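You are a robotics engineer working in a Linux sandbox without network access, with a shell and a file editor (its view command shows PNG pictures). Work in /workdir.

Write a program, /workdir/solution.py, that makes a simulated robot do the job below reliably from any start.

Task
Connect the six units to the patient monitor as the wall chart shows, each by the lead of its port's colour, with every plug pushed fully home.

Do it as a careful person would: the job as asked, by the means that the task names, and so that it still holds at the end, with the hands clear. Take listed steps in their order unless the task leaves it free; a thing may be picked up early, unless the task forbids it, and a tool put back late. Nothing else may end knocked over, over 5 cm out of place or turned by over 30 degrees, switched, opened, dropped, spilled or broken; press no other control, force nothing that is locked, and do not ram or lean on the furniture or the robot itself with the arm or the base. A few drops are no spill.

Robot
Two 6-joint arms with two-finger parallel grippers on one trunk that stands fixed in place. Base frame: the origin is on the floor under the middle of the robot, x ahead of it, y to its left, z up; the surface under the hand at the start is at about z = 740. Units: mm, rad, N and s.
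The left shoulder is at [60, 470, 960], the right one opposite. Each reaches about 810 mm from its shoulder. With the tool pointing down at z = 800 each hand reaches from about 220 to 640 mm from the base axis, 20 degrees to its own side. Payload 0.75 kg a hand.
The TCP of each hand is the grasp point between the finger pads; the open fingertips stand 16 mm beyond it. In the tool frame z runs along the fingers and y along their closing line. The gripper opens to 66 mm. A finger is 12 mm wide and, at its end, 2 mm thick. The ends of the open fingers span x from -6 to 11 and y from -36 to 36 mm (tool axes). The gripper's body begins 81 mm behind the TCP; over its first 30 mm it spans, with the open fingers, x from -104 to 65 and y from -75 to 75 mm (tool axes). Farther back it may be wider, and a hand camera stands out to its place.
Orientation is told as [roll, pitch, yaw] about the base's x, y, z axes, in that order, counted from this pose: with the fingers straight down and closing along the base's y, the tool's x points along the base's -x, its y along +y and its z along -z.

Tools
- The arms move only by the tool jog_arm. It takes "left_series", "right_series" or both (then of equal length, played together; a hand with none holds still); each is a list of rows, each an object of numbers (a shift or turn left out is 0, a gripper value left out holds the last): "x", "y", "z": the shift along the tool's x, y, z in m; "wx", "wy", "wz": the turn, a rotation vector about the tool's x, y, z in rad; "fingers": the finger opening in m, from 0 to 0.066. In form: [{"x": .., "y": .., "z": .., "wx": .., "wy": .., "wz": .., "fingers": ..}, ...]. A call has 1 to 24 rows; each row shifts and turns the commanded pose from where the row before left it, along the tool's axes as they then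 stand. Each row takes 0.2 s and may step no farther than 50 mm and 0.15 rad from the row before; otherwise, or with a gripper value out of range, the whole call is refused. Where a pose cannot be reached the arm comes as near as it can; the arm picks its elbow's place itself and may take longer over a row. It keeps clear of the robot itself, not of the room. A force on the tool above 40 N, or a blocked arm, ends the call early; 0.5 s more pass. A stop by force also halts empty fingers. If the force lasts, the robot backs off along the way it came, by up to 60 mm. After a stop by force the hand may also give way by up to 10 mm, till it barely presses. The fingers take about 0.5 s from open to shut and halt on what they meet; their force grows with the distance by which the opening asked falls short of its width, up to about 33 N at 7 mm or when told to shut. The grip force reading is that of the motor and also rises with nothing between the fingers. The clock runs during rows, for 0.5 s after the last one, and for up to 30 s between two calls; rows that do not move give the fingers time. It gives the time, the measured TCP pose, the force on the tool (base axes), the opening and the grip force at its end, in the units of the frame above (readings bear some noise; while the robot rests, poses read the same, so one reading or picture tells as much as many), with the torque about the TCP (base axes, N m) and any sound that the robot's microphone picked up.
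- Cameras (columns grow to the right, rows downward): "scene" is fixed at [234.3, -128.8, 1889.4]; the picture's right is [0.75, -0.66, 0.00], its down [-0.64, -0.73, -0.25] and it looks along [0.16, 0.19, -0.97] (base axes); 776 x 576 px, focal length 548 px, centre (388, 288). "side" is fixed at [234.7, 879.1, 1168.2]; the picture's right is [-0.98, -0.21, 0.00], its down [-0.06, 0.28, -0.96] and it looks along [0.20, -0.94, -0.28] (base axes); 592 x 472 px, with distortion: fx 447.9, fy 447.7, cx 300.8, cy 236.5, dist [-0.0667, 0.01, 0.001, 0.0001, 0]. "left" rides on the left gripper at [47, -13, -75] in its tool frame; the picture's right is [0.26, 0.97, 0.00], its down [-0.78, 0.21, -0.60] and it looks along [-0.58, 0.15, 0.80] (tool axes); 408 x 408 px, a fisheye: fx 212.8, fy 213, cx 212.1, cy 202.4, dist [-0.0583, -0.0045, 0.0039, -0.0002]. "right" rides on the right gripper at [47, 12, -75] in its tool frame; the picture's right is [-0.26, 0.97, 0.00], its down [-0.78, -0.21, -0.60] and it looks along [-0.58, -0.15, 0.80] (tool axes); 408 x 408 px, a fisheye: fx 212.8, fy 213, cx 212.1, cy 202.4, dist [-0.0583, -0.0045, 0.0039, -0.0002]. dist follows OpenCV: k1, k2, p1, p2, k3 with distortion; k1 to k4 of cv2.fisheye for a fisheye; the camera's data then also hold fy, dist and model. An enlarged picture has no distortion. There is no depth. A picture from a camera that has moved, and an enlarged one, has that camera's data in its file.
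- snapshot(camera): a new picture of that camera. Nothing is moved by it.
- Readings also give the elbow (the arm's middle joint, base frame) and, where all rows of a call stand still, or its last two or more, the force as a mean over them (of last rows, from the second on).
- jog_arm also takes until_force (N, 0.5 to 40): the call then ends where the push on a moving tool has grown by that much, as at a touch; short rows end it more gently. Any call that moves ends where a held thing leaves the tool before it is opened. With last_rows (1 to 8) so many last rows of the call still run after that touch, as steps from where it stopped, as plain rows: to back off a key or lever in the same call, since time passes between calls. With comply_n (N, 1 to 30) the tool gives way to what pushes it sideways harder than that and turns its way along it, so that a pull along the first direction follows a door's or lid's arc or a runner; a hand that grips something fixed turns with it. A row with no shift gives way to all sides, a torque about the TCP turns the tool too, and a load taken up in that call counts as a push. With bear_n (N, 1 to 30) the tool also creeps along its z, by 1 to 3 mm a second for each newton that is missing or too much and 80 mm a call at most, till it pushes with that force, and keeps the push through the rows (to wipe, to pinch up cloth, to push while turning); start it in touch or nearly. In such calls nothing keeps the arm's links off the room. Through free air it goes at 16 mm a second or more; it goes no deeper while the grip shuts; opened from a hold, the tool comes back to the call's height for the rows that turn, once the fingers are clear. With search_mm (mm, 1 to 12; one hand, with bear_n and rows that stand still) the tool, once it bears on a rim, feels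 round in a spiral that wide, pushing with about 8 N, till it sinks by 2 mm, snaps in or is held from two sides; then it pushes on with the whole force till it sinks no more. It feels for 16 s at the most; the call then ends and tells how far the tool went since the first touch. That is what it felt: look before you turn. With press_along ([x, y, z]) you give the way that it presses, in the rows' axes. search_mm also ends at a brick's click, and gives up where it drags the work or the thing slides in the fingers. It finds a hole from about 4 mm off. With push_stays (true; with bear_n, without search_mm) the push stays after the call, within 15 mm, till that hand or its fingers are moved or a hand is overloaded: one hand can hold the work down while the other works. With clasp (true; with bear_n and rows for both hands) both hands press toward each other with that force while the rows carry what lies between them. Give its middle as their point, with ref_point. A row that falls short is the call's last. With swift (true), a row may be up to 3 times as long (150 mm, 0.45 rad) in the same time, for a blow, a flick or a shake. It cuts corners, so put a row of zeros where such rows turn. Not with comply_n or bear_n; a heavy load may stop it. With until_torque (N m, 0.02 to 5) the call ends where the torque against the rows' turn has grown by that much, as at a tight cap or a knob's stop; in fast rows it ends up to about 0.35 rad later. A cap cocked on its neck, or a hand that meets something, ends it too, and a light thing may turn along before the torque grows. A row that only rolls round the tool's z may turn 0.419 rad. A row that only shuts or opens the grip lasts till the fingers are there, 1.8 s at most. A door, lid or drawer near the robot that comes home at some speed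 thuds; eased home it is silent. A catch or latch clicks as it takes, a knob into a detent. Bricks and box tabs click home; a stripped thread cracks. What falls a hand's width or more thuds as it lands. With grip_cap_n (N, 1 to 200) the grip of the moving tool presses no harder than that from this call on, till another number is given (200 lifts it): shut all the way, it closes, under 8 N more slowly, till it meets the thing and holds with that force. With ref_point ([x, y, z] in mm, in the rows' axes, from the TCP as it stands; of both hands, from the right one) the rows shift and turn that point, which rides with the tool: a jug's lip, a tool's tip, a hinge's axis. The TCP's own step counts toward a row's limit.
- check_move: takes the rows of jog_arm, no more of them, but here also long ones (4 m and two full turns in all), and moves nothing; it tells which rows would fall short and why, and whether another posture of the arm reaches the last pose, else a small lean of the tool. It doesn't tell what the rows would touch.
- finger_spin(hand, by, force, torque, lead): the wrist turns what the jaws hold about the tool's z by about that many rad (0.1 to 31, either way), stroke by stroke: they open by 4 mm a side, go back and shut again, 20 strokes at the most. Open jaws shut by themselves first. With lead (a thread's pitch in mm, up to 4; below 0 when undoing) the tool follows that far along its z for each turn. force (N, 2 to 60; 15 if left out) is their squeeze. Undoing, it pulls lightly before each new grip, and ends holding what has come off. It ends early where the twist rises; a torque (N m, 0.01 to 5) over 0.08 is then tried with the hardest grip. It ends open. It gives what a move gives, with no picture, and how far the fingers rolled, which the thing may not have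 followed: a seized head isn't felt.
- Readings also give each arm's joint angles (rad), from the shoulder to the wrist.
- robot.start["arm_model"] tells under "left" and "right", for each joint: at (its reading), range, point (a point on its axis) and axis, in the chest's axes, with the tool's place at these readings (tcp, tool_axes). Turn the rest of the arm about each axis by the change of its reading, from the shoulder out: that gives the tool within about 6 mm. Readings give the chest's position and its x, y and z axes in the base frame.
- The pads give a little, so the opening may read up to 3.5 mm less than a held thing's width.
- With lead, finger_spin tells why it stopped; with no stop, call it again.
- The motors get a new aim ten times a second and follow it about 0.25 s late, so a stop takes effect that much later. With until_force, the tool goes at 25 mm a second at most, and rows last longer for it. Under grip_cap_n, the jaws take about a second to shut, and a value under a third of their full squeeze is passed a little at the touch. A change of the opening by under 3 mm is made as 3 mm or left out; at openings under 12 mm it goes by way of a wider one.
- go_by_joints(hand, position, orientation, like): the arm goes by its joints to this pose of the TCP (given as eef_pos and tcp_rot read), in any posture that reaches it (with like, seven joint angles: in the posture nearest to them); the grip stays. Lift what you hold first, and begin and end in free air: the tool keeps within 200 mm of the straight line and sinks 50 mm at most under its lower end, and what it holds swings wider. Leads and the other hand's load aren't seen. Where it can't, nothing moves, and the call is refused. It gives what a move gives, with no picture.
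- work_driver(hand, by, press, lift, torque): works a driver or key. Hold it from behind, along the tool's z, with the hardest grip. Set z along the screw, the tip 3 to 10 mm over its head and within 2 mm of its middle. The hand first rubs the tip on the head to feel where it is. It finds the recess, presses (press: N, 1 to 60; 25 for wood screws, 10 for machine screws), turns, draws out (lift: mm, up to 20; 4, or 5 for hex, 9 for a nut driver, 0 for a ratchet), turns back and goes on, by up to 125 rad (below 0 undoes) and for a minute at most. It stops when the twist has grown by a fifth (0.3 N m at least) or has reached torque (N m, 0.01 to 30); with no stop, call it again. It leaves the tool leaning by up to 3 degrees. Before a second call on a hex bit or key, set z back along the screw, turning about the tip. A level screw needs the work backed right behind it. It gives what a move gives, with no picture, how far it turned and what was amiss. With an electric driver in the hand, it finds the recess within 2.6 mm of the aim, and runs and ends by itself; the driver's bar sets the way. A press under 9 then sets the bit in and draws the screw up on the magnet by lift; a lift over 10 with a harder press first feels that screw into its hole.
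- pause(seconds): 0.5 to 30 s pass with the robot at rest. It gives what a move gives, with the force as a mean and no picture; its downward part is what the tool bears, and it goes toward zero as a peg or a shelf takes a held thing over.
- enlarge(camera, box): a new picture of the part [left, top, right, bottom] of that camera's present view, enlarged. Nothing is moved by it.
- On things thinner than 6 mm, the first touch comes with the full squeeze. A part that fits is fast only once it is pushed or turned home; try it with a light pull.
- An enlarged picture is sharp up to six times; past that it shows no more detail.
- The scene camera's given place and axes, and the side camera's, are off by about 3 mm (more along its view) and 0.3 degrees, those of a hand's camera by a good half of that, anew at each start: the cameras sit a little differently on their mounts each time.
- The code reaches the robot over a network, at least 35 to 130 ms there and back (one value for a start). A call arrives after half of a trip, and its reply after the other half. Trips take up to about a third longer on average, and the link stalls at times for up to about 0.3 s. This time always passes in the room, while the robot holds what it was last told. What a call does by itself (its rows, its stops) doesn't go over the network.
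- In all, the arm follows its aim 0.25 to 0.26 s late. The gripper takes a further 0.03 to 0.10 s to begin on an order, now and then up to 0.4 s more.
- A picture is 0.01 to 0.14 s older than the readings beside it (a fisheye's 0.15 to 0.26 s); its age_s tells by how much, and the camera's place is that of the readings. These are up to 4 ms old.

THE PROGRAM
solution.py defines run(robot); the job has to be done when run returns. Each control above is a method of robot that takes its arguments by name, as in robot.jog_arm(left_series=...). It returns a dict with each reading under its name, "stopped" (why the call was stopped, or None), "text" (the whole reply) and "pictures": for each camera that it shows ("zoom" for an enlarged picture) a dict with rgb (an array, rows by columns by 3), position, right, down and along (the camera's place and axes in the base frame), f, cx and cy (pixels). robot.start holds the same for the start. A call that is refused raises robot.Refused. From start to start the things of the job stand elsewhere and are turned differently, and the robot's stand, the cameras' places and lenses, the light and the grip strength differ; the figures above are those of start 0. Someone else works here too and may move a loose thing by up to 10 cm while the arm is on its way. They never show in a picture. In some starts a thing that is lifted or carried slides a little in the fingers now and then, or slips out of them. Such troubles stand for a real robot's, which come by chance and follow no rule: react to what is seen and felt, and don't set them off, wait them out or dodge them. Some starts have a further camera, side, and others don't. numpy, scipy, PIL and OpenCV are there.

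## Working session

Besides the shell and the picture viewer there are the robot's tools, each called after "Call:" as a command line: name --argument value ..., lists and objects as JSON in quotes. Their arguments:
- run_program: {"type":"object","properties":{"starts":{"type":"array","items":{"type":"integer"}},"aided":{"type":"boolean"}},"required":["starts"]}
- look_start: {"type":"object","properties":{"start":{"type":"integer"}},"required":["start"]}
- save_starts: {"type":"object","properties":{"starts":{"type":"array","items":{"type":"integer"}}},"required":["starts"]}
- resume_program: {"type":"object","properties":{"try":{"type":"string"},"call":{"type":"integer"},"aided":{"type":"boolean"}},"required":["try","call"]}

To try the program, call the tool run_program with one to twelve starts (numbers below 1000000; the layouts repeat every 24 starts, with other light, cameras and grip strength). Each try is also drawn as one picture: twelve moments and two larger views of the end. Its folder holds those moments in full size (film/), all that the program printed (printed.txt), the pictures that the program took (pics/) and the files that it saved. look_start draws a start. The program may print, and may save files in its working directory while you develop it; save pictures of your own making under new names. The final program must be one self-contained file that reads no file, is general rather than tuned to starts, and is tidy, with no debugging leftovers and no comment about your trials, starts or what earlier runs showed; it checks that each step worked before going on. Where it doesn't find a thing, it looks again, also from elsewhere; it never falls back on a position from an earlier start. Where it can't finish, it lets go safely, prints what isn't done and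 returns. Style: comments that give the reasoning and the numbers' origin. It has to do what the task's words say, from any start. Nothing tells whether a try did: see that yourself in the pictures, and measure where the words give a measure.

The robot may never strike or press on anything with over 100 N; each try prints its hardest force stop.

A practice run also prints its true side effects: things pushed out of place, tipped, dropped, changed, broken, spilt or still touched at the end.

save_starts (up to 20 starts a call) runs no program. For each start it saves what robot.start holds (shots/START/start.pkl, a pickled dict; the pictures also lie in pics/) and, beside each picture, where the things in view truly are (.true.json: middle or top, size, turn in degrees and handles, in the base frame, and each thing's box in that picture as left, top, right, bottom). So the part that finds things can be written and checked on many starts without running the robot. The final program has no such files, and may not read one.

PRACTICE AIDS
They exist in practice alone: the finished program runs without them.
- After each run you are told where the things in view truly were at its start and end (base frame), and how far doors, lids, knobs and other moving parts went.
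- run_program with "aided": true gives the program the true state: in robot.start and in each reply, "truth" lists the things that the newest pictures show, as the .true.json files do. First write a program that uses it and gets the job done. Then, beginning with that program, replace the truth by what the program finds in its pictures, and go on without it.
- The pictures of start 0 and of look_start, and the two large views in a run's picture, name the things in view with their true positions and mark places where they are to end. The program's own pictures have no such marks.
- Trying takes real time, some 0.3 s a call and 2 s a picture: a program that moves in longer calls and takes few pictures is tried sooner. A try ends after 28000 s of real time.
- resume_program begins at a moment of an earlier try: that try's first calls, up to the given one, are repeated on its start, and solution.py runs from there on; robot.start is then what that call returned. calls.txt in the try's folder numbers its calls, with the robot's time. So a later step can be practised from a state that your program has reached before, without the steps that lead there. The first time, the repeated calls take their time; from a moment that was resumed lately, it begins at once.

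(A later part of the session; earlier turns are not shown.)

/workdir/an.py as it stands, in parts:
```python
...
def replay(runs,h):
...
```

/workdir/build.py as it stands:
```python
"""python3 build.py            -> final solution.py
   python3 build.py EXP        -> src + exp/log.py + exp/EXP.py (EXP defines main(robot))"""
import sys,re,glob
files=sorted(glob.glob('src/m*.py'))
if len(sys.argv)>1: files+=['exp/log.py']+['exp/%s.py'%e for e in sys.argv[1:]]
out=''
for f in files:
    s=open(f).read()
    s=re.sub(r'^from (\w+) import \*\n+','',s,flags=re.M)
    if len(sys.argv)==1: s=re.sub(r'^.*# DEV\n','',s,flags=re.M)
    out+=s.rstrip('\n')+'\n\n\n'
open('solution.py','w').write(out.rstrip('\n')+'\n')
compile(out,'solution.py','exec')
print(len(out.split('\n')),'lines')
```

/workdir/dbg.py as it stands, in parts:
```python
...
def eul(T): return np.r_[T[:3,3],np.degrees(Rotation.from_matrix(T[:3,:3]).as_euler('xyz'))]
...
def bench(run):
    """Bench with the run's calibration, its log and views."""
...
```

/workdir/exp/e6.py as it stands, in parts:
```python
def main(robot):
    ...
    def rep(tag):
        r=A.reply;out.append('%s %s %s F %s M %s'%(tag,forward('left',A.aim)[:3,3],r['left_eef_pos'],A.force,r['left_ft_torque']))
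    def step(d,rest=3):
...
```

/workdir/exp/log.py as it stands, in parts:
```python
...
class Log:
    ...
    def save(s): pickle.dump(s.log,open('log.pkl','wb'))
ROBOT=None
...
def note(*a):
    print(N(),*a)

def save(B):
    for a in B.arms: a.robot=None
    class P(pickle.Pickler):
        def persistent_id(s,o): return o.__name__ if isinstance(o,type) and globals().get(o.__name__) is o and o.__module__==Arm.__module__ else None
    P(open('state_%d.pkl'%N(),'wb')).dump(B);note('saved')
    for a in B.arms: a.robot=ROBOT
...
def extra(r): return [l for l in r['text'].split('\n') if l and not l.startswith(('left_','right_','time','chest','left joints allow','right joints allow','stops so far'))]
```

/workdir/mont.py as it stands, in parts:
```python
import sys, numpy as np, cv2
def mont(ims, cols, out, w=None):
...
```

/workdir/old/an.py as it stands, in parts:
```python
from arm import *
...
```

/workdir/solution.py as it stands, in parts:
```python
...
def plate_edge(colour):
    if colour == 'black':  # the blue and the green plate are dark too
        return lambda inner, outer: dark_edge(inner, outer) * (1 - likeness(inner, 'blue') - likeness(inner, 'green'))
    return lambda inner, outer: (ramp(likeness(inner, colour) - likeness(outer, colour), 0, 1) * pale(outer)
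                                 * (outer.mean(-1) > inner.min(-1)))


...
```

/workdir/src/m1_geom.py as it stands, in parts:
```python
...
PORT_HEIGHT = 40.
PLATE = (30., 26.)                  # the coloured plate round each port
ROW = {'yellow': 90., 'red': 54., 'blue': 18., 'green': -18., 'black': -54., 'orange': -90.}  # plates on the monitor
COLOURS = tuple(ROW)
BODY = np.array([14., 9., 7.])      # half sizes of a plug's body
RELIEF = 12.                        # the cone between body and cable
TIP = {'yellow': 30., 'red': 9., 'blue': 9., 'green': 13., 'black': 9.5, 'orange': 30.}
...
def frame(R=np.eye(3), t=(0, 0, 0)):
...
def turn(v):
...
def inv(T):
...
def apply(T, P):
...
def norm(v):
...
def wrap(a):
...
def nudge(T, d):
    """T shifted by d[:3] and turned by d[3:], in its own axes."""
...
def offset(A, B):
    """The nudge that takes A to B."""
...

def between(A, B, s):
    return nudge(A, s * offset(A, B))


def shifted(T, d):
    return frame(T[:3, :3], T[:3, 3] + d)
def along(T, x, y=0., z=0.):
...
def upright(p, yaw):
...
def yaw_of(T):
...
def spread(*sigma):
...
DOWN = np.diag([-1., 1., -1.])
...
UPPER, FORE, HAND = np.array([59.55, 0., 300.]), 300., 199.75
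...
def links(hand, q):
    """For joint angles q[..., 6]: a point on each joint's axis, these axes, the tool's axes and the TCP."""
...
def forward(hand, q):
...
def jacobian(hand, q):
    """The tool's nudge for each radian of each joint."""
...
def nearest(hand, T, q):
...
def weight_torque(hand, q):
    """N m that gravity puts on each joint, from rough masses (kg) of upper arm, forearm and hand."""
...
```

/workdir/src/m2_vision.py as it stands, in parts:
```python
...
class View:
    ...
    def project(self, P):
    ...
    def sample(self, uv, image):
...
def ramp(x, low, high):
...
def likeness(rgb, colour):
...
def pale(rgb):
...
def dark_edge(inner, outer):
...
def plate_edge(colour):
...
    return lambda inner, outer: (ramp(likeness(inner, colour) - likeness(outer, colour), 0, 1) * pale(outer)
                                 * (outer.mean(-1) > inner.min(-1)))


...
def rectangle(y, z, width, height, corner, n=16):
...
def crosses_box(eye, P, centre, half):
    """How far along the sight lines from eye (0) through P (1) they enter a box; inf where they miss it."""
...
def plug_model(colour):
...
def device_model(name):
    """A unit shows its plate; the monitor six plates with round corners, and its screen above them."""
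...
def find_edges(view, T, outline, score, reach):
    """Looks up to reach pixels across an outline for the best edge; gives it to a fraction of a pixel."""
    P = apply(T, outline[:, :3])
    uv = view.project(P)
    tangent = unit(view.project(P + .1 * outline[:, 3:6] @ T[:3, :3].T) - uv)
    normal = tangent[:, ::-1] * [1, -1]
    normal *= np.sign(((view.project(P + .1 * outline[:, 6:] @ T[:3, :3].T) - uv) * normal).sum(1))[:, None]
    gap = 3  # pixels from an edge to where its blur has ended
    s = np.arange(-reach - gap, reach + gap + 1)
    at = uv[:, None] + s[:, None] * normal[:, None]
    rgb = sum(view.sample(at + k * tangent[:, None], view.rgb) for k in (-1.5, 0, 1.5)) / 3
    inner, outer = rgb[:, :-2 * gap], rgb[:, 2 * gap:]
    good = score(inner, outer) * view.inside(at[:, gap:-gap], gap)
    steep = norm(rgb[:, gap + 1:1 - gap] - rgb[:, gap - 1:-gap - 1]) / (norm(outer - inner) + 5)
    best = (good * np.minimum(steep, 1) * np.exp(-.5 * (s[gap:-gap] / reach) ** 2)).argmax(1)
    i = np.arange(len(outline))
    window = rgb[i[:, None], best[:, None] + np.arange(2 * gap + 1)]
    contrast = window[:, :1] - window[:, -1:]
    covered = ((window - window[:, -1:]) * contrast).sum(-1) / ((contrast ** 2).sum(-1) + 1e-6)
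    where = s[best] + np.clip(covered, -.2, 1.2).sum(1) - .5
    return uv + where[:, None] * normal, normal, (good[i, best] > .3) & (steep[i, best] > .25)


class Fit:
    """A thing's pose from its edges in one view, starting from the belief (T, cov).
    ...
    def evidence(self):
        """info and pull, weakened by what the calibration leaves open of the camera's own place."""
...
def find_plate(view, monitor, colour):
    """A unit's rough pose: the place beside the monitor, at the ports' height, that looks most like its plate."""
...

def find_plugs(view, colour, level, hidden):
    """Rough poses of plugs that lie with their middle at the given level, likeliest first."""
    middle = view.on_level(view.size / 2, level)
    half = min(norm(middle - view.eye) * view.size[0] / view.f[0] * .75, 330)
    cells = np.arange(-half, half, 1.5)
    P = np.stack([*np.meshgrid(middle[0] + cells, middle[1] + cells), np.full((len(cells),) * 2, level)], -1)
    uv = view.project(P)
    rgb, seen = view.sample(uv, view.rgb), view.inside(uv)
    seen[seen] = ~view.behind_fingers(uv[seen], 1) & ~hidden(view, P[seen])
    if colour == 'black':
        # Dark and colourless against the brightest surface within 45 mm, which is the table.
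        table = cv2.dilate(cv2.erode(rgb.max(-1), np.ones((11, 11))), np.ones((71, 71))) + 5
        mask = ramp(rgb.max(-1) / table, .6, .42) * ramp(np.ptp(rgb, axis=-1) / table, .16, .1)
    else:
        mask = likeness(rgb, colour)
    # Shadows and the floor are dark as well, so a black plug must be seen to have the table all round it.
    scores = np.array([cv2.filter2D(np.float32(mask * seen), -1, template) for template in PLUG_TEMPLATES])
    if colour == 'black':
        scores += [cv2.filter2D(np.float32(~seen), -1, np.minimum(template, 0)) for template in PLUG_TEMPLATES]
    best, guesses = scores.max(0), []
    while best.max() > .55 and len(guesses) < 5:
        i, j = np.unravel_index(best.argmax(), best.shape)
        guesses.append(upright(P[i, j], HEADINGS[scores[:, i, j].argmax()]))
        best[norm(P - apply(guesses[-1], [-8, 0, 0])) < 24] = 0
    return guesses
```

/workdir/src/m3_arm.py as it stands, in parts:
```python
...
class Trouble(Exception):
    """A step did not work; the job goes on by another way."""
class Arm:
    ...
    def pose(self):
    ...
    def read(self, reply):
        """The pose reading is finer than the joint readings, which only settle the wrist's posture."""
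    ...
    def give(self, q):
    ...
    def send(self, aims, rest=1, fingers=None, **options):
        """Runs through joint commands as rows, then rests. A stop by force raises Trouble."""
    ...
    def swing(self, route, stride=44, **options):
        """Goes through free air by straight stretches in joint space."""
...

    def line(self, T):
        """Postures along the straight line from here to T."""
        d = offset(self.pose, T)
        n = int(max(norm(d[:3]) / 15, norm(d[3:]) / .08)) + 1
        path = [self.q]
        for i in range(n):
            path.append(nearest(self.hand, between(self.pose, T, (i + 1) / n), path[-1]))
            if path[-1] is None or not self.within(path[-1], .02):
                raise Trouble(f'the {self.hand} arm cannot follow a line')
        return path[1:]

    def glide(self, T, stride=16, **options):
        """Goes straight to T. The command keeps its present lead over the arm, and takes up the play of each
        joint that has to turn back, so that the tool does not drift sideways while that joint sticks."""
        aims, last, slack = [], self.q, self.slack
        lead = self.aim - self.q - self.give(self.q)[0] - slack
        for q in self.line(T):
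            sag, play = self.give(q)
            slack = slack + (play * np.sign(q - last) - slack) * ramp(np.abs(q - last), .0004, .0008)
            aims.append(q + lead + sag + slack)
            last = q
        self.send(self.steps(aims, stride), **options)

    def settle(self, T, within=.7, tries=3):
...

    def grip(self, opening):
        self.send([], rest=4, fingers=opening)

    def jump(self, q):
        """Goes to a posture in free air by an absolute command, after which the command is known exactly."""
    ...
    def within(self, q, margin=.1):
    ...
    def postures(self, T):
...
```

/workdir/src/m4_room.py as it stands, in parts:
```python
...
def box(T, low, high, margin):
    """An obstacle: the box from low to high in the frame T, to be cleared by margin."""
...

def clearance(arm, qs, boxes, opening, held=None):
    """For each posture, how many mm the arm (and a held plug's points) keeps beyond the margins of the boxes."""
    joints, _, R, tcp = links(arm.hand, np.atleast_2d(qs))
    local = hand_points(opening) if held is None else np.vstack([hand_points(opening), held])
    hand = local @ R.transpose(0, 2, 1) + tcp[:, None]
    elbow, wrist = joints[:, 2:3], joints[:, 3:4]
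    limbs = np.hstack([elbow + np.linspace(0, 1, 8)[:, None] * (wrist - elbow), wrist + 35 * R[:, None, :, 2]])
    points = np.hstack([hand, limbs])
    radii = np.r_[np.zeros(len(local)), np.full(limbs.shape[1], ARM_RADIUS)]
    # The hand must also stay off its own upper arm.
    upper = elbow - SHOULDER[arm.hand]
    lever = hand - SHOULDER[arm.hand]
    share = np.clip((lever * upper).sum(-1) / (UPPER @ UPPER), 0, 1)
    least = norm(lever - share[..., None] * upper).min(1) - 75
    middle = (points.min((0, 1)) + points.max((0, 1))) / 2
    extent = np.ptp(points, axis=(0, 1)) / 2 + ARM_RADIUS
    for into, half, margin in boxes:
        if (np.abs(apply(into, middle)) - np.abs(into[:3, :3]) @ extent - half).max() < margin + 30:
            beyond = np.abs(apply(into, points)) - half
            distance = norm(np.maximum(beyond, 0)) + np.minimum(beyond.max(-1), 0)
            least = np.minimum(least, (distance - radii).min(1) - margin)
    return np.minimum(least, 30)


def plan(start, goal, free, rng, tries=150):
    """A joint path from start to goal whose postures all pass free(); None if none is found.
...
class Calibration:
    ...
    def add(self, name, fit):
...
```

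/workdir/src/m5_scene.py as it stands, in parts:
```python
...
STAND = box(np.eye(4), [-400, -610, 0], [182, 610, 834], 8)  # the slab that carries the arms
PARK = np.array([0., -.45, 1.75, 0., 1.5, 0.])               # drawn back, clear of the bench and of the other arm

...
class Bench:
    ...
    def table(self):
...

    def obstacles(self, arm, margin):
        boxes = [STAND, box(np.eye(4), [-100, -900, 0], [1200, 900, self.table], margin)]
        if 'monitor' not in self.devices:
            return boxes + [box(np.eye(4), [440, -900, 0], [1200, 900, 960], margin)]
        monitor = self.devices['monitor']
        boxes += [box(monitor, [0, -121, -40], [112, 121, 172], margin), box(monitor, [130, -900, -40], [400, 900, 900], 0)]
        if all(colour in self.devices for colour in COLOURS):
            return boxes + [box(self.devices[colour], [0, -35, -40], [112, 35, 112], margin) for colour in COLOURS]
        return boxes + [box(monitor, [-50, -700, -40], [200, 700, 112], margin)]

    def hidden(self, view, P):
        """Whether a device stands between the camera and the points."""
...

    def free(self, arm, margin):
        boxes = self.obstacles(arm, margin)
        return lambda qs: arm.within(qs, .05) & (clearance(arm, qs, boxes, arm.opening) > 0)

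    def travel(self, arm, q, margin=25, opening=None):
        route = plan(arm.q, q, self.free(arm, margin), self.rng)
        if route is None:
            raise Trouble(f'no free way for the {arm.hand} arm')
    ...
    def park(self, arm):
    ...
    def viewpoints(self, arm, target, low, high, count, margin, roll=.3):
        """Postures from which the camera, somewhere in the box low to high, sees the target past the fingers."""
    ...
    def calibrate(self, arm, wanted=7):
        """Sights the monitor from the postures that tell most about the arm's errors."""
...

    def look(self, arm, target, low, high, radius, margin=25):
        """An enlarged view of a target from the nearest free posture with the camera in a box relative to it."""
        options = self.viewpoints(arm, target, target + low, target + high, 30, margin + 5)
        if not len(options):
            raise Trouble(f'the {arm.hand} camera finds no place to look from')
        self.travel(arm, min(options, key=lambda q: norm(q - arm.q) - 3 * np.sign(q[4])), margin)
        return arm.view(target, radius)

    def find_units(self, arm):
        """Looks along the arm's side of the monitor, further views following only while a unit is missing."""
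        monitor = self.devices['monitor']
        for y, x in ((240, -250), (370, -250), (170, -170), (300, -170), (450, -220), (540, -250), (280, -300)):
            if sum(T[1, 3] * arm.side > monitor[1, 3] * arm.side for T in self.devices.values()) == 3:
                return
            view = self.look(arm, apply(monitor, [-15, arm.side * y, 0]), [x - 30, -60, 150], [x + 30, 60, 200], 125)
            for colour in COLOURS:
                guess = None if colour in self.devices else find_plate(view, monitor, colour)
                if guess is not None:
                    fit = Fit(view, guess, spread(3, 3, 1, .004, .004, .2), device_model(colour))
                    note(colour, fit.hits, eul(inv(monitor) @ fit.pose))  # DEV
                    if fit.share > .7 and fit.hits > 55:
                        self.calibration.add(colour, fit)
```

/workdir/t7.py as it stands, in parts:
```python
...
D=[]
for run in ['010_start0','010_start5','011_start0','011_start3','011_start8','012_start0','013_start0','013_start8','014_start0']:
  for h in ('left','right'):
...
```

```bash
cd /workdir && cat > t8.py <<'E'
from dbg import *
for run in ('013_start0','013_start8'):
    B,log,V=bench(run);M=B.devices['monitor'];idx=[i for i in V if log[i][0]=='enlarge'];idx=idx[7:9]+idx[-4:-2]
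    for i in idx:
        v=V[i]
        for c in COLOURS:
            T=find_plate(v,M,c)
            if T is None: continue
            f=Fit(v,T,spread(3,3,1,.004,.004,.2),device_model(c))
            o=rectangle(0,0,*PLATE,1.5,6);inn=v.sample(v.project(apply(f.pose,o[:,:3]-3*o[:,6:]))[None],v.rgb)[0];out=v.sample(v.project(apply(f.pose,o[:,:3]+3*o[:,6:]))[None],v.rgb)[0]
            print(run,i,c,f.hits,'%.2f'%f.share,eul(inv(M)@f.pose)[[0,1,5]],np.median(inn,0),np.median(out,0))
E
python3 t8.py
```

```text
013_start0 21 yellow 96 1.00 [-16.51 189.59  -1.11] [158.75 127.94  32.7 ] [155.18 151.77 134.05]
013_start0 21 blue 96 1.00 [-21.78 286.64   0.41] [ 49.83  74.04 122.67] [152.93 154.25 142.9 ]
013_start0 21 black 54 0.56 [ 77.96 319.19   1.85] [145.48 148.02 139.81] [149.76 150.84 143.  ]
013_start0 23 red 96 1.00 [-52.64 387.46  -4.64] [125.06  45.92  33.91] [139.   139.1  127.53]
013_start0 23 blue 96 1.00 [-21.84 286.34   0.08] [ 41.95  69.38 116.63] [145.87 146.5  137.14]
013_start0 23 black 96 1.00 [-52.64 387.46  -4.64] [125.06  45.92  33.91] [139.   139.1  127.53]
013_start0 51 green 96 1.00 [ -33.33 -284.05   -1.12] [45.71 84.93 42.11] [123.83 123.5  112.59]
013_start0 51 black 96 1.00 [ -12.21 -193.51   -0.02] [142.6   73.06  30.58] [136.36 134.44 119.98]
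013_start0 51 orange 96 1.00 [ -12.55 -193.65   -0.14] [142.59  73.03  30.59] [136.36 134.42 119.97]
013_start0 53 green 43 1.00 [ -33.96 -284.16   -1.32] [44.   79.27 39.33] [107.63 105.83  93.96]
013_start0 53 black 96 1.00 [ -14.6  -380.29   -7.85] [34.8  32.42 26.45] [111.57 111.7  102.53]
013_start8 24 yellow 96 1.00 [ -1.94 198.87  -1.88] [151.6  115.86  29.51] [147.78 137.81 124.21]
013_start8 24 red 52 1.00 [ -4.77 388.02  24.61] [132.56  44.    32.  ] [140.91 132.21 116.9 ]
013_start8 24 blue 96 1.00 [ -1.42 286.21  -0.07] [ 45.15  62.75 102.77] [137.64 130.5  121.22]
013_start8 24 black 52 0.54 [ 93.16 270.64  -2.16] [102.82  96.42  85.24] [134.27 127.59 117.34]
013_start8 24 orange 21 0.34 [-57.12 141.5   -0.52] [177.72 114.    52.78] [136.73 112.29 104.42]
013_start8 26 red 96 1.00 [ -6.46 387.63  25.78] [138.49  47.25  34.4 ] [154.2  145.72 131.14]
013_start8 26 blue 90 1.00 [ -1.81 286.32  -0.24] [ 48.99  66.41 105.51] [146.34 139.32 124.97]
013_start8 26 black 96 1.00 [ -6.47 387.63  25.78] [138.47  47.25  34.4 ] [154.2  145.72 131.14]
013_start8 52 green 86 0.90 [  -7.42 -281.14   -2.25] [39.11 71.03 33.6 ] [112.01 102.32  90.13]
013_start8 52 black 38 1.00 [  -8.06 -181.86   -0.96] [132.41  62.26  25.12] [129.06 117.1  100.6 ]
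013_start8 52 orange 38 1.00 [  -7.97 -181.8    -0.61] [132.22  62.18  25.12] [129.11 116.99 100.61]
013_start8 54 green 79 0.98 [  -8.48 -280.11   -1.85] [40.05 70.57 32.88] [112.54 102.93  89.77]
013_start8 54 black 96 1.00 [ -23.27 -389.35   -4.46] [38.   32.4  25.62] [116.83 107.42  94.37]
```

```bash
cd /workdir && python3 - <<'E'
s=open('src/m2_vision.py').read()
old=s[s.index("    if colour == 'black':  # the blue and the green"):s.index("    return lambda inner, outer: (ramp(likeness(inner, colour) - likeness(outer, colour), 0, 1) * pale(outer)")]
new='''    if colour == 'black':  # the other plates are dark too, but their channels differ by over 0.3 of the face's white
        return lambda inner, outer: dark_edge(inner, outer) * ramp(np.ptp(inner, axis=-1) / (outer.mean(-1) + 5), .25, .16)
'''
s=s.replace(old,new)
open('src/m2_vision.py','w').write(s)
E
python3 t8.py | cut -c1-70; python3 t3.py 013_start0 013_start8
```

```text
013_start0 21 yellow 96 1.00 [-16.51 189.59  -1.11] [158.75 127.94  32
013_start0 21 blue 96 1.00 [-21.78 286.64   0.41] [ 49.83  74.04 122.6
013_start0 21 black 54 0.56 [ 77.96 319.19   1.85] [145.48 148.02 139.
013_start0 23 red 96 1.00 [-52.64 387.46  -4.64] [125.06  45.92  33.91
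013_start0 23 blue 96 1.00 [-21.84 286.34   0.08] [ 41.95  69.38 116.6
013_start0 23 black 55 0.57 [-42.02 335.51 -28.15] [63.56 60.67 48.66]
013_start0 51 green 96 1.00 [ -33.33 -284.05   -1.12] [45.71 84.93 42.
013_start0 51 black 62 1.00 [ -14.22 -380.67   -7.49] [31.44 29.94 25.
013_start0 51 orange 96 1.00 [ -12.55 -193.65   -0.14] [142.59  73.03 
013_start0 53 green 43 1.00 [ -33.96 -284.16   -1.32] [44.   79.27 39.
013_start0 53 black 96 1.00 [ -14.6  -380.29   -7.85] [34.8  32.42 26.
013_start8 24 yellow 96 1.00 [ -1.94 198.87  -1.88] [151.6  115.86  29
013_start8 24 red 52 1.00 [ -4.77 388.02  24.61] [132.56  44.    32.  
013_start8 24 blue 96 1.00 [ -1.42 286.21  -0.07] [ 45.15  62.75 102.7
013_start8 24 black 52 0.54 [ 93.16 270.64  -2.16] [102.82  96.42  85.
013_start8 24 orange 21 0.34 [-57.12 141.5   -0.52] [177.72 114.    52
013_start8 26 red 96 1.00 [ -6.46 387.63  25.78] [138.49  47.25  34.4 
013_start8 26 blue 90 1.00 [ -1.81 286.32  -0.24] [ 48.99  66.41 105.5
013_start8 26 black 16 0.42 [ 37.65 328.42  -6.72] [31.84 29.91 25.73]
013_start8 52 green 86 0.90 [  -7.42 -281.14   -2.25] [39.11 71.03 33.
013_start8 52 black 19 1.00 [ -22.95 -390.26   -4.39] [37.51 32.38 24.
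013_start8 52 orange 38 1.00 [  -7.97 -181.8    -0.61] [132.22  62.18 
013_start8 54 green 79 0.98 [  -8.48 -280.11   -1.85] [40.05 70.57 32.
013_start8 54 black 96 1.00 [ -23.27 -389.35   -4.46] [38.   32.4  25.
{'monitor': [0.0, 0.0, 0.0], 'yellow': [-17.0, 190.0, -1.0], 'blue': [-22.0, 286.0, 0.0], 'red': [-53.0, 387.0, -5.0], 'green': [-33.0, -284.0, -1.0], 'black': [-15.0, -380.0, -8.0], 'orange': [-13.0, -194.0, -0.0]}
25 red 113 0.88, red 103 0.80, black 40 0.33
28 yellow 76 0.75, yellow 75 0.85, red 116 0.93, red 49 0.82, red 51 0.41, orange 117 0.94, orange 118 0.93
55 black 118 0.93, black 56 0.45, black 57 0.47, black 77 0.88, black 44 0.45
58 green 90 1.00, green 89 1.00
{'monitor': [0.0, 0.0, 0.0], 'yellow': [-2.0, 199.0, -2.0], 'blue': [-2.0, 286.0, -0.0], 'red': [-6.0, 388.0, 26.0], 'green': [-8.0, -280.0, -2.0], 'black': [-23.0, -389.0, -4.0]}
28 red 73 1.00, red 73 1.00, blue 107 0.85, blue 70 0.82, black 35 0.40, black 20 0.27, black 32 0.31, black 26 0.27
31 yellow 116 0.93, yellow 46 0.37, blue 129 1.00, blue 60 1.00, orange 63 0.81, orange 62 0.75, orange 24 0.24
56 black 68 0.86, black 31 0.34, black 39 0.34, black 48 0.64, black 31 0.23
59 yellow 86 0.83, yellow 108 0.84, green 41 0.75, black 5 0.06, black 13 0.15, black 17 0.21, orange 66 0.92, orange 56 0.45
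```

```bash
cd /workdir && cat > t9.py <<'E'
from an import *
X=[];Y=[]
for runs,h in (('014_start0:63+016_start0','left'),('014_start0','right'),('013_start8','left'),('013_start8','right')):
    for i,a0,a,q0,q,qr,F,path,k,r,(sag,play) in replay(runs,h):
        R=forward(h,q)[:3,:3];J=jacobian(h,q);M=np.array(r[h+'_ft_torque'])
        tau=-(J[:3].T@(R.T@F)/1e3+J[3:].T@(R.T@M))
        X.append(np.c_[tau,weight_torque(h,q),np.ones(6)]);Y.append((a-q)*1e3)
X=np.array(X);Y=np.array(Y)
for j in range(6):
    ok=np.abs(Y[:,j])<60
    c,*_=np.linalg.lstsq(X[ok,j],Y[ok,j],rcond=None);print(j,c,'res',np.std(Y[ok,j]-X[ok,j]@c).round(2),'tau sd/max',X[ok,j,0].std().round(2),np.abs(X[ok,j,0]).max().round(2),ok.sum())
E
python3 t9.py
cat > t10.py <<'E'
from dbg import *
for run in ('013_start0','013_start8'):
    B,log,V=bench(run);M=B.devices['monitor']
    for i in V:
        if log[i][0]!='snapshot': continue
        import time;t=time.time()
        print(run,i,{c:[eul(T)[[0,1,5]].round().astype(int).tolist() for T in find_plugs(V[i],c,B.table+7,B.hidden)] for c in COLOURS},'%.1f'%(time.time()-t))
E
python3 t10.py
```

```text
0 [0.2  0.   1.54] res 4.22 tau sd/max 0.99 3.11 95
1 [ 5.22 -0.35 -7.73] res 7.53 tau sd/max 1.5 5.61 95
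2 [ 3.61 -3.42  5.62] res 4.63 tau sd/max 2.86 9.27 95
3 [ 10.41 -10.54   1.16] res 7.31 tau sd/max 0.48 1.56 95
4 [ 1.06 -2.9  -0.36] res 5.77 tau sd/max 1.64 4.31 95
5 [ 11.86 -25.15  -2.91] res 6.5 tau sd/max 0.05 0.19 95
013_start0 26 {'yellow': [], 'red': [[413, 335, 80], [367, 341, 80], [574, 422, -130]], 'blue': [], 'green': [], 'black': [[364, 634, -90], [677, 407, -90], [748, 334, -20], [755, 440, 110], [763, 403, 40]], 'orange': []} 7.7
013_start0 29 {'yellow': [[390, 115, 100], [766, 240, -170], [345, 108, 100], [579, 229, -120], [835, 247, 0]], 'red': [[412, 339, 80], [366, 346, 80], [415, 355, 80]], 'blue': [], 'green': [[217, -69, -110]], 'black': [[732, 235, -140], [204, -153, -70], [622, 243, -110], [202, -87, -90], [823, 219, 70]], 'orange': [[483, 25, -100], [438, 36, -100]]} 7.9
013_start0 56 {'yellow': [], 'red': [], 'blue': [], 'green': [[322, -244, -70], [279, -261, -70]], 'black': [[396, -370, -110], [600, -493, 80], [352, -355, -110], [577, -532, -10], [184, -465, 10]], 'orange': []} 7.3
013_start0 59 {'yellow': [[345, 111, 100], [385, 123, 90], [346, 127, 90]], 'red': [], 'blue': [], 'green': [[280, -264, -70], [324, -249, -70]], 'black': [[354, -356, -110], [396, -372, -110], [502, -195, 180], [639, -224, 0], [628, -165, 120]], 'orange': [[517, -155, -110], [646, -152, -130], [696, -159, 70], [679, -137, 140], [648, -170, -80]]} 7.5
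013_start8 29 {'yellow': [], 'red': [[311, 491, 100], [266, 479, 100], [495, 445, 130], [260, 494, 110]], 'blue': [[419, 334, 110], [375, 317, 110]], 'green': [], 'black': [[282, 601, -80], [479, 494, -150], [510, 515, 40], [525, 523, 30], [561, 481, -130]], 'orange': []} 7.9
013_start8 32 {'yellow': [[683, 302, -160], [731, 318, 20], [522, 258, -100], [312, -36, 120], [668, 296, -160]], 'red': [[267, 470, -100]], 'blue': [[374, 321, 110], [417, 339, 100]], 'green': [], 'black': [[653, 291, -120], [746, 291, 90], [693, 231, -160]], 'orange': [[464, 29, -130], [435, 60, 40]]} 7.4
013_start8 57 {'yellow': [], 'red': [], 'blue': [], 'green': [], 'black': [[441, -264, -120], [271, -795, 80], [378, -842, -70], [727, -438, 90], [198, -524, -140]], 'orange': []} 7.3
013_start8 60 {'yellow': [[343, -11, 130], [307, -39, 130], [298, -26, 130]], 'red': [], 'blue': [], 'green': [[372, -342, -80], [327, -348, -80]], 'black': [[679, -99, 100], [205, -348, -110], [553, -219, -150], [217, -318, -150], [159, -242, 90]], 'orange': [[466, 25, -120], [561, -125, -110], [699, -110, -90], [744, -96, 90], [712, -81, 180]]} 7.9
```

```bash
cd /workdir && python3 show.py 013_start0 "[26,29,56,59]" 4 408 && cp v/a.png v/b.png && python3 show.py 013_start8 "[29,32,57,60]" 4 408 && python3 -c "
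import cv2,numpy as np
cv2.imwrite('v/a.png',np.vstack([cv2.imread('v/b.png'),cv2.imread('v/a.png')]))"
```

```text
(no output)
```

View /workdir/v/a.png

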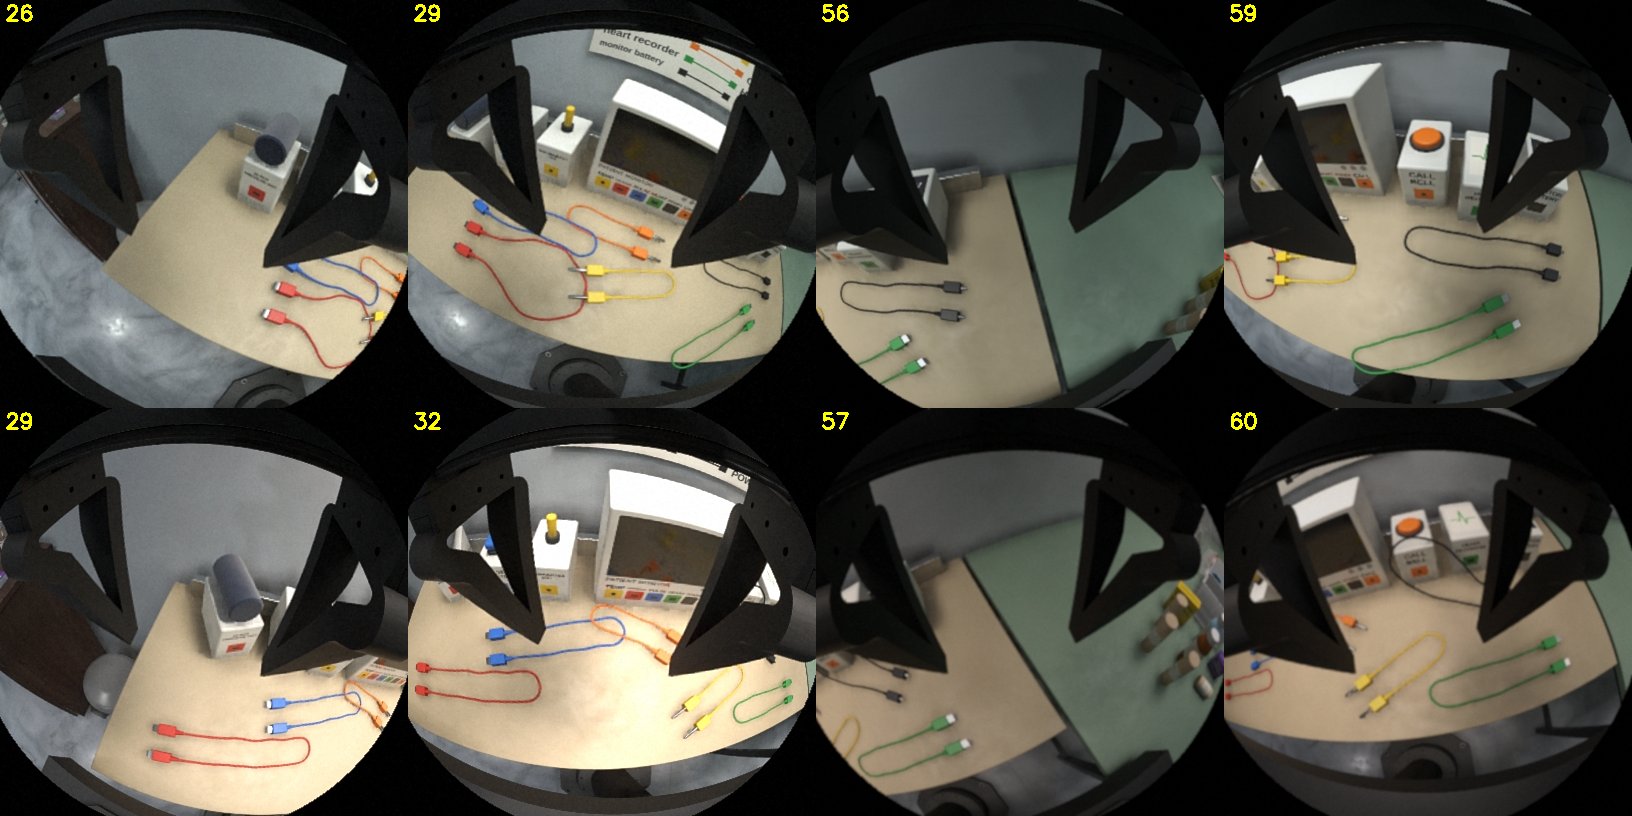

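```bash
cd /workdir && python3 - <<'E'
import re
def sub(f,a,b):
    s=open(f).read();assert a in s,(f,a);open(f,'w').write(s.replace(a,b))
# arm: follow()
s=open('src/m3_arm.py').read()
old=s[s.index("    def line(self, T):"):s.index("    def glide(")]
new='''    def follow(self, q, poses):
        """Postures along straight lines from the posture q through the poses; None where the arm cannot follow."""
        path = [q]
        for T in poses:
            start = forward(self.hand, path[-1])
            d = offset(start, T)
            n = int(max(norm(d[:3]) / 15, norm(d[3:]) / .08)) + 1
            for i in range(n):
                path.append(nearest(self.hand, nudge(start, d * (i + 1) / n), path[-1]))
                if path[-1] is None or not self.within(path[-1], .03):
                    return None
        return path[1:]

'''
s=s.replace(old,new)
s=s.replace('''        aims, last, slack = [], self.q, self.slack
        lead = self.aim - self.q - self.give(self.q)[0] - slack
        for q in self.line(T):
''','''        aims, last, slack, path = [], self.q, self.slack, self.follow(self.q, [T])
        if path is None:
            raise Trouble(f'the {self.hand} arm cannot follow a line')
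        lead = self.aim - self.q - self.give(self.q)[0] - slack
        for q in path:
''')
open('src/m3_arm.py','w').write(s)
sub('src/m1_geom.py','''def between(A, B, s):
    return nudge(A, s * offset(A, B))


''','')
sub('src/m4_room.py','''def clearance(arm, qs, boxes, opening, held=None):
    """For each posture, how many mm the arm (and a held plug's points) keeps beyond the margins of the boxes."""''','''def clearance(arm, qs, boxes, opening, held=None, share=1):
    """For each posture, how many mm the arm (and a held plug's points) keeps beyond a share of the boxes' margins."""''')
sub('src/m4_room.py','''    share = np.clip((lever * upper).sum(-1) / (UPPER @ UPPER), 0, 1)
    least = norm(lever - share[..., None] * upper).min(1) - 75''','''    foot = np.clip((lever * upper).sum(-1) / (UPPER @ UPPER), 0, 1)
    least = norm(lever - foot[..., None] * upper).min(1) - 75''')
sub('src/m4_room.py',"(distance - radii).min(1) - margin)","(distance - radii).min(1) - share * margin)")
sub('src/m5_scene.py','''    def free(self, arm, margin):
        boxes = self.obstacles(arm, margin)
        return lambda qs: arm.within(qs, .05) & (clearance(arm, qs, boxes, arm.opening) > 0)

    def travel(self, arm, q, margin=25, opening=None):
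        route = plan(arm.q, q, self.free(arm, margin), self.rng)
''','''    def free(self, arm, margin, ends=(), opening=None, held=None):
        """A test of postures. The margin shrinks towards the ends of a move, which may lie close to things."""
        boxes, ends = self.obstacles(margin), [links(arm.hand, q)[3] for q in ends]

        def test(qs):
            share = np.min([np.ones(len(qs))] + [norm(links(arm.hand, qs)[3] - end) / 150 for end in ends], 0)
            return arm.within(qs, .03) & (clearance(arm, qs, boxes, opening or arm.opening, held, share) > 0)
        return test

    def travel(self, arm, q, margin=25, opening=None):
        route = plan(arm.q, q, self.free(arm, margin, [arm.q, q], opening), self.rng)
''')
sub('src/m5_scene.py',"def obstacles(self, arm, margin):","def obstacles(self, margin):")
sub('src/m5_scene.py','''    def look(self, arm, target, low, high, radius, margin=25):
        """An enlarged view of a target from the nearest free posture with the camera in a box relative to it."""
        options = self.viewpoints(arm, target, target + low, target + high, 30, margin + 5)
        if not len(options):
            raise Trouble(f'the {arm.hand} camera finds no place to look from')
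        self.travel(arm, min(options, key=lambda q: norm(q - arm.q) - 3 * np.sign(q[4])), margin)
        return arm.view(target, radius)
''','''    def face(self, arm, target, low, high):
        """Turns the camera on a target, by the nearest free posture that has it in a box relative to the target."""
        options = self.viewpoints(arm, target, target + low, target + high, 30, 30)
        if not len(options):
            raise Trouble(f'the {arm.hand} camera finds no place to look from')
        self.travel(arm, min(options, key=lambda q: norm(q - arm.q) - 3 * np.sign(q[4])), opening=OPEN)
''')
sub('src/m5_scene.py','''            view = self.look(arm, apply(monitor, [-15, arm.side * y, 0]), [x - 30, -60, 150], [x + 30, 60, 200], 125)
''','''            target = apply(monitor, [-15, arm.side * y, 0])
            self.face(arm, target, [x - 30, -60, 150], [x + 30, 60, 200])
            view = arm.view(target, 125)
''')
sub('src/m5_scene.py',"PARK = np","OPEN = 66.\nPARK = np")
# plan of the table for find_plugs
s=open('src/m2_vision.py').read()
old=s[s.index("def find_plugs("):s.index("    uv = view.project(P)\n    rgb, seen")]
new='''def find_plugs(view, colour, middle, half, hidden):
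    """Rough poses of plugs in a level square round a point, likeliest first."""
    cells = np.arange(-half, half, 1.5)
    P = middle + np.stack(np.meshgrid(cells, cells, [0]), -1).reshape(len(cells), -1, 3)
'''
s=s.replace(old,new)
open('src/m2_vision.py','w').write(s)
E
cat > src/m6_job.py <<'E'
from m5_scene import *

# ---------------------------------------------------------------- handling plugs
PICK_OPENING = 36.     # 9 mm to spare on each side of a plug, and still clear of its twin 46 mm away
RELEASE_OPENING = 28.  # clear of the neighbours on the monitor, 36 mm away
STANDOFF = 55.         # from this high over a plug the camera sees it clear of the fingers
GAP, RISE = 35., 40.   # this far before and above a port the camera sees it below the held plug
# The hand stands 104 mm out towards the tall monitor, so it must lean back by 43 degrees there; from 48 degrees
# on its camera would touch the table. The units are low and allow a steeper hand.
MONITOR_TILTS, UNIT_TILTS, FREE_TILTS = np.radians([45]), np.radians([45, 35, 25]), np.radians([45, 25, 0, -25, -45])


def grip_pose(tilt, flipped=False):
    """The tool in a plug's frame: leaning back by tilt, the lower corner of the fingertips (0 or 10, and 15.5, in
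    the tool's x and z) 1 mm above the plug's underside, and the pads on the middle of the body."""
    R = turn([0, -tilt, 0]) @ DOWN
    corner = R @ [10 if tilt >= 0 else 0, 0, 15.5]
    grip = frame(R, np.array([(-1 if tilt >= 0 else 1) + 2.5 * tilt, 0, 1 - BODY[2]]) - corner
                 - [4 * (1 - abs(tilt) / .8) * (1 if tilt >= 0 else -1), 0, 0])
    return frame(turn([0, 0, np.pi * flipped])) @ grip


def plug_points(colour):
    return np.array([[BODY[0] + TIP[colour], 0, 0], [BODY[0], 9, -7], [BODY[0], -9, -7], [-BODY[0] - RELIEF, 0, -3]])


def fuse(T, cov, fit):
    """The belief (T, cov) after a fit that started from it."""
    info, pull = fit.evidence()
    cov = np.linalg.inv(np.linalg.inv(cov) + info)
    return nudge(T, cov @ (pull + info @ offset(T, fit.pose))), cov


def level(T):
    return upright(T[:3, 3], yaw_of(T))


class Job(Bench):
    def __init__(self, robot):
        super().__init__(robot)
        self.home = set()  # (colour, device) of the plugs that are in
        self.last = {}     # where each lead's loose plugs were last seen
        self.busy = None   # the arm that is out over the bench

    def port(self, colour, name):
        return along(self.devices[name], 0, ROW[colour] if name == 'monitor' else 0)

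    def seats(self, colour=None):
        """Poses of the plugs that are in."""
        return [along(self.port(*key), -BODY[0]) for key in sorted(self.home) if colour in (None, key[0])]

    def obstacles(self, margin):
        return super().obstacles(margin) + [box(T, [-30, -9, -7], BODY, min(margin, 12)) for T in self.seats()]

    def use(self, arm):
        if self.busy not in (None, arm):
            self.park(self.busy)
        self.busy = arm

    # ------------------------------------------------------------ finding loose plugs
    def off_table(self, view, P):
        """Points that cannot show a loose plug: behind a device or a plug that is in, or beyond the devices."""
        covered = self.hidden(view, P) | (apply(inv(self.devices['monitor']), P)[..., 0] > 40)
        for T in self.seats():
            covered |= crosses_box(apply(inv(T), view.eye), apply(inv(T), P), [0, 0, 0], BODY + 2) < 1
        return covered

    def plugs_in(self, view, colour, middle, half):
        fits = [Fit(view, guess, spread(2.5, 2.5, 1.5, .03, .03, .1), plug_model(colour), self.off_table)
                for guess in find_plugs(view, colour, middle, half, self.off_table)]
        note('  fits', colour, [(fit.hits, round(fit.share, 2), eul(fit.pose).round().tolist()) for fit in fits])  # DEV
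        return [fit for fit in fits if fit.share > .7 and fit.hits > 55]

    def locate(self, colour):
        """The lead's loose plugs: spotted in a whole picture of the table, then fitted in enlargements."""
        monitor, wanted, plugs = self.devices['monitor'], 2 - len(self.seats(colour)), []
        expected = apply(inv(monitor), self.last.get(colour, .7 * self.devices[colour][:3, 3] + .3 * monitor[:3, 3]))[1]
        for y in [expected] + sorted((-400, -230, -70, 70, 230, 400), key=lambda y: abs(y - expected)):
            target = apply(monitor, [-10, y, 0])
            arm = self.busy if self.busy and abs(target[1]) < 120 else self.arms[int(target[1] < 0)]
            self.use(arm)
            self.face(arm, target, [-230, -40, 230], [-170, 40, 290])
            middle = apply(monitor, [-150, y, BODY[2] - PORT_HEIGHT])
            for guess in find_plugs(arm.view(), colour, middle, 290, self.off_table):
                if all(norm(guess[:3, 3] - plug[:3, 3]) > 25 for plug in plugs) and len(plugs) < wanted:
                    for fit in self.plugs_in(arm.view(guess[:3, 3], 75), colour, guess[:3, 3], 105):
                        if all(norm(fit.pose[:3, 3] - plug[:3, 3]) > 12 for plug in plugs):
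                            plugs.append(fit.pose)
            if plugs:
                self.last[colour] = np.mean([plug[:3, 3] for plug in plugs], 0)
                return plugs
        raise Trouble(f'no loose {colour} plug was found')

    # ------------------------------------------------------------ choosing a way
    def grasps(self, plug, grips):
        """(arm, grip, posture over the plug) wherever the open hand can go down on the plug."""
        for arm, grip in itertools.product(self.arms, grips):
            for q in arm.postures(level(plug) @ grip):
                path = arm.follow(q, [shifted(level(plug) @ grip, [0, 0, STANDOFF])])
                if path and abs(q[4]) > .15 and self.free(arm, 0, opening=PICK_OPENING)(np.array([q] + path)).all():
                    yield arm, grip, path[-1]

    def carry_path(self, arm, colour, q, held, goal, onward):
        """Postures that take a held plug level and low to goal, from where it can go on to onward; or None.

        The straight way comes first, then ways that swing out over the open table or turn early or late. None of
        them takes the plug farther from its other end, if that is in, than the two ends of the way do.
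        """
        start, back = forward(arm.hand, q) @ held, -self.devices['monitor'][:3, 0]
        angle, points = wrap(yaw_of(goal) - yaw_of(start)), apply(held, plug_points(colour))
        angles = [angle, angle - 2 * np.pi * np.sign(angle)][:1 + int(abs(angle) > 2.2)]
        for (away, up, share), angle in itertools.product(((0, 0, .5), (45, 10, .5), (45, 10, .9), (45, 10, .1),
                                                           (0, 70, .5), (100, 30, .5)), angles):
            via = upright((start + goal)[:3, 3] / 2 + away * back + [0, 0, up], yaw_of(start) + share * angle)
            if any(norm(via[:3, 3] - T[:3, 3]) > max(180, *norm(np.array([start, goal])[:, :3, 3] - T[:3, 3])) + 10
                   for T in self.seats(colour)) or max(share, 1 - share) * abs(angle) > 3:
                continue
            path = arm.follow(q, [via @ inv(held), goal @ inv(held)])
            rest = path and arm.follow(path[-1], [T @ inv(held) for T in onward])
            if (rest and min(abs(q[4]) for q in rest) > .2
                    and self.free(arm, 15, [q, path[-1]], 2 * BODY[1], points)(np.array(path)).all()
                    and self.free(arm, 0, opening=RELEASE_OPENING)(np.array(rest)).all()):
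                return path

    def approach(self, colour, name):
        """The plug's pose for the look at a port, and its poses from there until it is in."""
        port, reach = self.port(colour, name), BODY[0] + TIP[colour]
        return along(port, -reach - GAP, 0, RISE), [along(port, -reach - 15), along(port, -BODY[0])]

    def way_in(self, colour, plug, name):
        """The best (arm, grip, posture over the plug) that takes a plug to a port in one go; or None."""
        options = []
        for arm, grip, q in self.grasps(plug, map(grip_pose, MONITOR_TILTS if name == 'monitor' else UNIT_TILTS)):
            path = self.carry_path(arm, colour, q, inv(grip), *self.approach(colour, name))
            if path:
                # Short ways are best, and a well bent wrist at both ends, where the hand must be exact.
                cost = (np.abs(np.diff([q] + path, axis=0)).sum() + 15 * max(0, .45 - abs(q[4]))
                        + 25 * max(0, .45 - abs(path[-1][4])) + 5 * abs(grip[2, 2]) + 2 * (q[4] < 0))
                options.append((cost, (arm, grip, q)))
        return min(options, key=lambda option: option[0], default=(0, None))[1]

    # ------------------------------------------------------------ the steps
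    def pick(self, colour, plug, arm, grip, q):
        self.use(arm)
        self.travel(arm, q, opening=PICK_OPENING)
        fits = self.plugs_in(arm.view(plug[:3, 3], 40), colour, plug[:3, 3], 60)
        fits = [fit for fit in fits if (np.abs(offset(plug, fit.pose)) < [15, 15, 15, 1, 1, .3]).all()]
        if not fits:
            raise Trouble(f'the {colour} plug is no longer where it was')
        note('standoff', fits[0].hits, eul(inv(plug) @ fits[0].pose))  # DEV
        plug, cov = fuse(level(fits[0].pose), spread(3, 3, 1.5, .05, .05, .1), fits[0])
        arm.glide(shifted(plug @ grip, [0, 0, 8]), rest=2)
        cov += spread(.7, .7, .7, .01, .01, .01)
        fit = Fit(arm.view(plug[:3, 3], 26), plug, cov, plug_model(colour))
        note('near', fit.hits, '%.2f' % fit.share, eul(inv(plug) @ fit.pose), eul(fit.pose))  # DEV
        plug = fit.pose
        arm.settle(plug @ grip, 1.)
        # The pads centre the plug and square it up; only its pitch and its place between them are free.
        P = grip @ inv(arm.pose) @ plug
        note('grip at', eul(P))  # DEV
        arm.grip(0)
        arm.held = inv(grip) @ frame(turn([0, np.arctan2(-P[2, 0], P[0, 0]), 0]), P[:3, 3] * [1, 0, 1])
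        note('shut', arm.opening, arm.reply[arm.hand + '_gripper_force'])  # DEV
        if abs(arm.opening - 17) > 1.5:
            raise Trouble(f'the fingers shut on {arm.opening:.0f} mm, not on the {colour} plug alone')
        arm.glide(shifted(arm.pose, [0, 0, STANDOFF]))

    def inspect(self, arm, colour):
        view = arm.view(apply(arm.pose, arm.held[:3, 3]), 26)
        fit = Fit(view, view.tool @ arm.held, spread(1.5, .6, 1.5, .015, .05, .01), plug_model(colour))
        note('in hand', fit.hits, '%.2f' % fit.share, eul(inv(arm.held) @ inv(view.tool) @ fit.pose))  # DEV

    def carry(self, arm, colour, goal, onward):
        path = self.carry_path(arm, colour, arm.q, arm.held, goal, onward)
        if not path:
            raise Trouble(f'no free way for the {colour} plug')
        arm.swing(path, stride=30, rest=3)

    def sight_port(self, arm, colour, name):
        def behind_plug(view, P):
            T = inv(view.tool @ arm.held)
            return (crosses_box(apply(T, view.eye), apply(T, P), [0, 0, 0], BODY + [TIP[colour], 1, 1]) < 1) | self.off_table(view, P)
        view = arm.view(self.port(colour, name)[:3, 3], 60 if name == 'monitor' else 40)
        doubt = spread(1.5, 1.5, 1, .003, .003, .006) if name == 'monitor' else spread(4, 4, 1, .003, .003, .08)
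        fit = Fit(view, self.devices[name], doubt, device_model(name), behind_plug)
        note('port', fit.hits, '%.2f' % fit.share, eul(inv(self.devices[name]) @ fit.pose))  # DEV
        if fit.hits < 40 or fit.share < .5:
            raise Trouble(f'the {colour} port of the {name} was not seen')
        self.devices[name] = fit.pose

    def insert(self, arm, colour, name):
        port, reach = self.port(colour, name), BODY[0] + TIP[colour]
        axis = port[:3, 0]

        def tip():
            return apply(inv(port) @ arm.pose @ arm.held, [reach, 0, 0])
        for gap in (18, 8, 4, 3, 2.5, 2):
            arm.glide(along(port, -reach - gap) @ inv(arm.held))
            say(arm, port, colour, 'at')  # DEV
            if tip()[0] > -5 and norm(tip()[1:]) < .7:
                break
        rest = arm.force @ axis
        for _ in range(30):
            push = rest - arm.force @ axis
            if push > 27:
                break
            arm.glide(shifted(arm.pose, axis * np.clip((27 - push) / 4, 2, 5)), stride=2, rest=2)
            say(arm, port, colour, 'push')  # DEV
            if 'snap' in arm.reply['text']:
                self.home.add((colour, name))
                self.devices[name] = shifted(self.devices[name], axis * (tip()[0] - TIP[colour]) * (name != 'monitor'))
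                return
        raise Trouble(f'the {colour} plug did not go into the {name}')

    def release(self, arm):
        arm.relax()
        arm.grip(RELEASE_OPENING)
        arm.held = None
        arm.glide(shifted(along(arm.pose, 0, 0, -25), [0, 0, 25]), rest=2)

    def connect(self, colour, name):
        plugs = sorted(self.locate(colour), key=lambda T: apply(inv(self.devices['monitor']), T[:3, 3])[0])
        for plug in plugs[::-1 if name == 'monitor' else 1]:
            way = self.way_in(colour, plug, name)
            if way:
                break
        else:
            raise Trouble('no way')
        arm = way[0]
        note('way', colour, name, eul(plug), arm.hand, 'tilt %.0f' % np.degrees(np.arccos(-way[1][2, 2])), way[2])  # DEV
        self.pick(colour, plug, *way)
        self.inspect(arm, colour)
        self.carry(arm, colour, *self.approach(colour, name))
        self.inspect(arm, colour)
        self.sight_port(arm, colour, name)
        save(self)  # DEV
        self.insert(arm, colour, name)
        self.release(arm)
        self.last[colour] = self.port(colour, name)[:3, 3]
E
python3 - <<'E'
s=open('/workdir/src/m3_arm.py').read()
s=s.replace('''    def grip(self, opening):''','''    def relax(self):
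        """Takes the command back to where the arm is, so that it stops pushing and will not spring forward."""
        sag, play = self.give(self.q)
        self.send(np.linspace(self.aim, self.readings + sag + .5 * self.slack, 4)[1:])

    def grip(self, opening):''')
open('/workdir/src/m3_arm.py','w').write(s)
E
cat > exp/common.py <<'E'
def prepare(robot):
    B=Job(robot)
    for a in B.arms: a.jump(PARK)
    for a in B.arms:
        B.calibrate(a);B.park(a)
    for a in B.arms:
        B.use(a);B.find_units(a)
    save(B);return B
def say(A,P,col,tag):
    note(tag,eul(inv(P)@along(A.pose@A.held,14+TIP[col])).round(1),'F',(P[:3,:3].T@A.force).round(0),A.opening,*extra(A.reply))
def raw(A,rows,**k):
    A.read(ROBOT.jog_arm(**{A.hand+'_series':rows},**k));A.aim=A.readings.copy()
E
cat > exp/e7.py <<'E'
def main(robot):
    B=prepare(robot)
    for name in ('black','monitor'):
        B.connect('black',name);save(B)
    B.park(B.busy)
E
python3 - <<'E'
import sys;sys.path.insert(0,'/workdir/src')
from m6_job import *
np.set_printoptions(precision=1,suppress=True)
for t in (45,35,25,0,-25,-45):
    G=grip_pose(np.radians(t));print(t,G[:3,3],apply(G,[[0,0,15.5],[10,0,15.5],[5,0,8]]).tolist().__repr__()[:0],apply(G,[[0,0,15.5],[10,0,15.5],[5,0,8]]).ravel())
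E
python3 build.py common e7
```

```text
45 [-3.  0. 12.]  [ 8.   0.   1.1  0.9  0.  -6.  -0.9  0.   2.8]
35 [-1.1  0.  12.4]  [ 7.8  0.  -0.3 -0.4  0.  -6.  -0.6  0.   3. ]
25 [ 0.8  0.  12.3]  [ 7.3  0.  -1.8 -1.7  0.  -6.  -0.4  0.   2.9]
0 [5.  0.  9.5]  [ 5.   0.  -6.  -5.   0.  -6.   0.   0.   1.5]
-25 [8.3 0.  8. ]  [ 1.7  0.  -6.  -7.3  0.  -1.8  0.4  0.   2.9]
-45 [10.1  0.   5. ]  [-0.9  0.  -6.  -8.   0.   1.1  0.9  0.   2.8]
1261 lines
```

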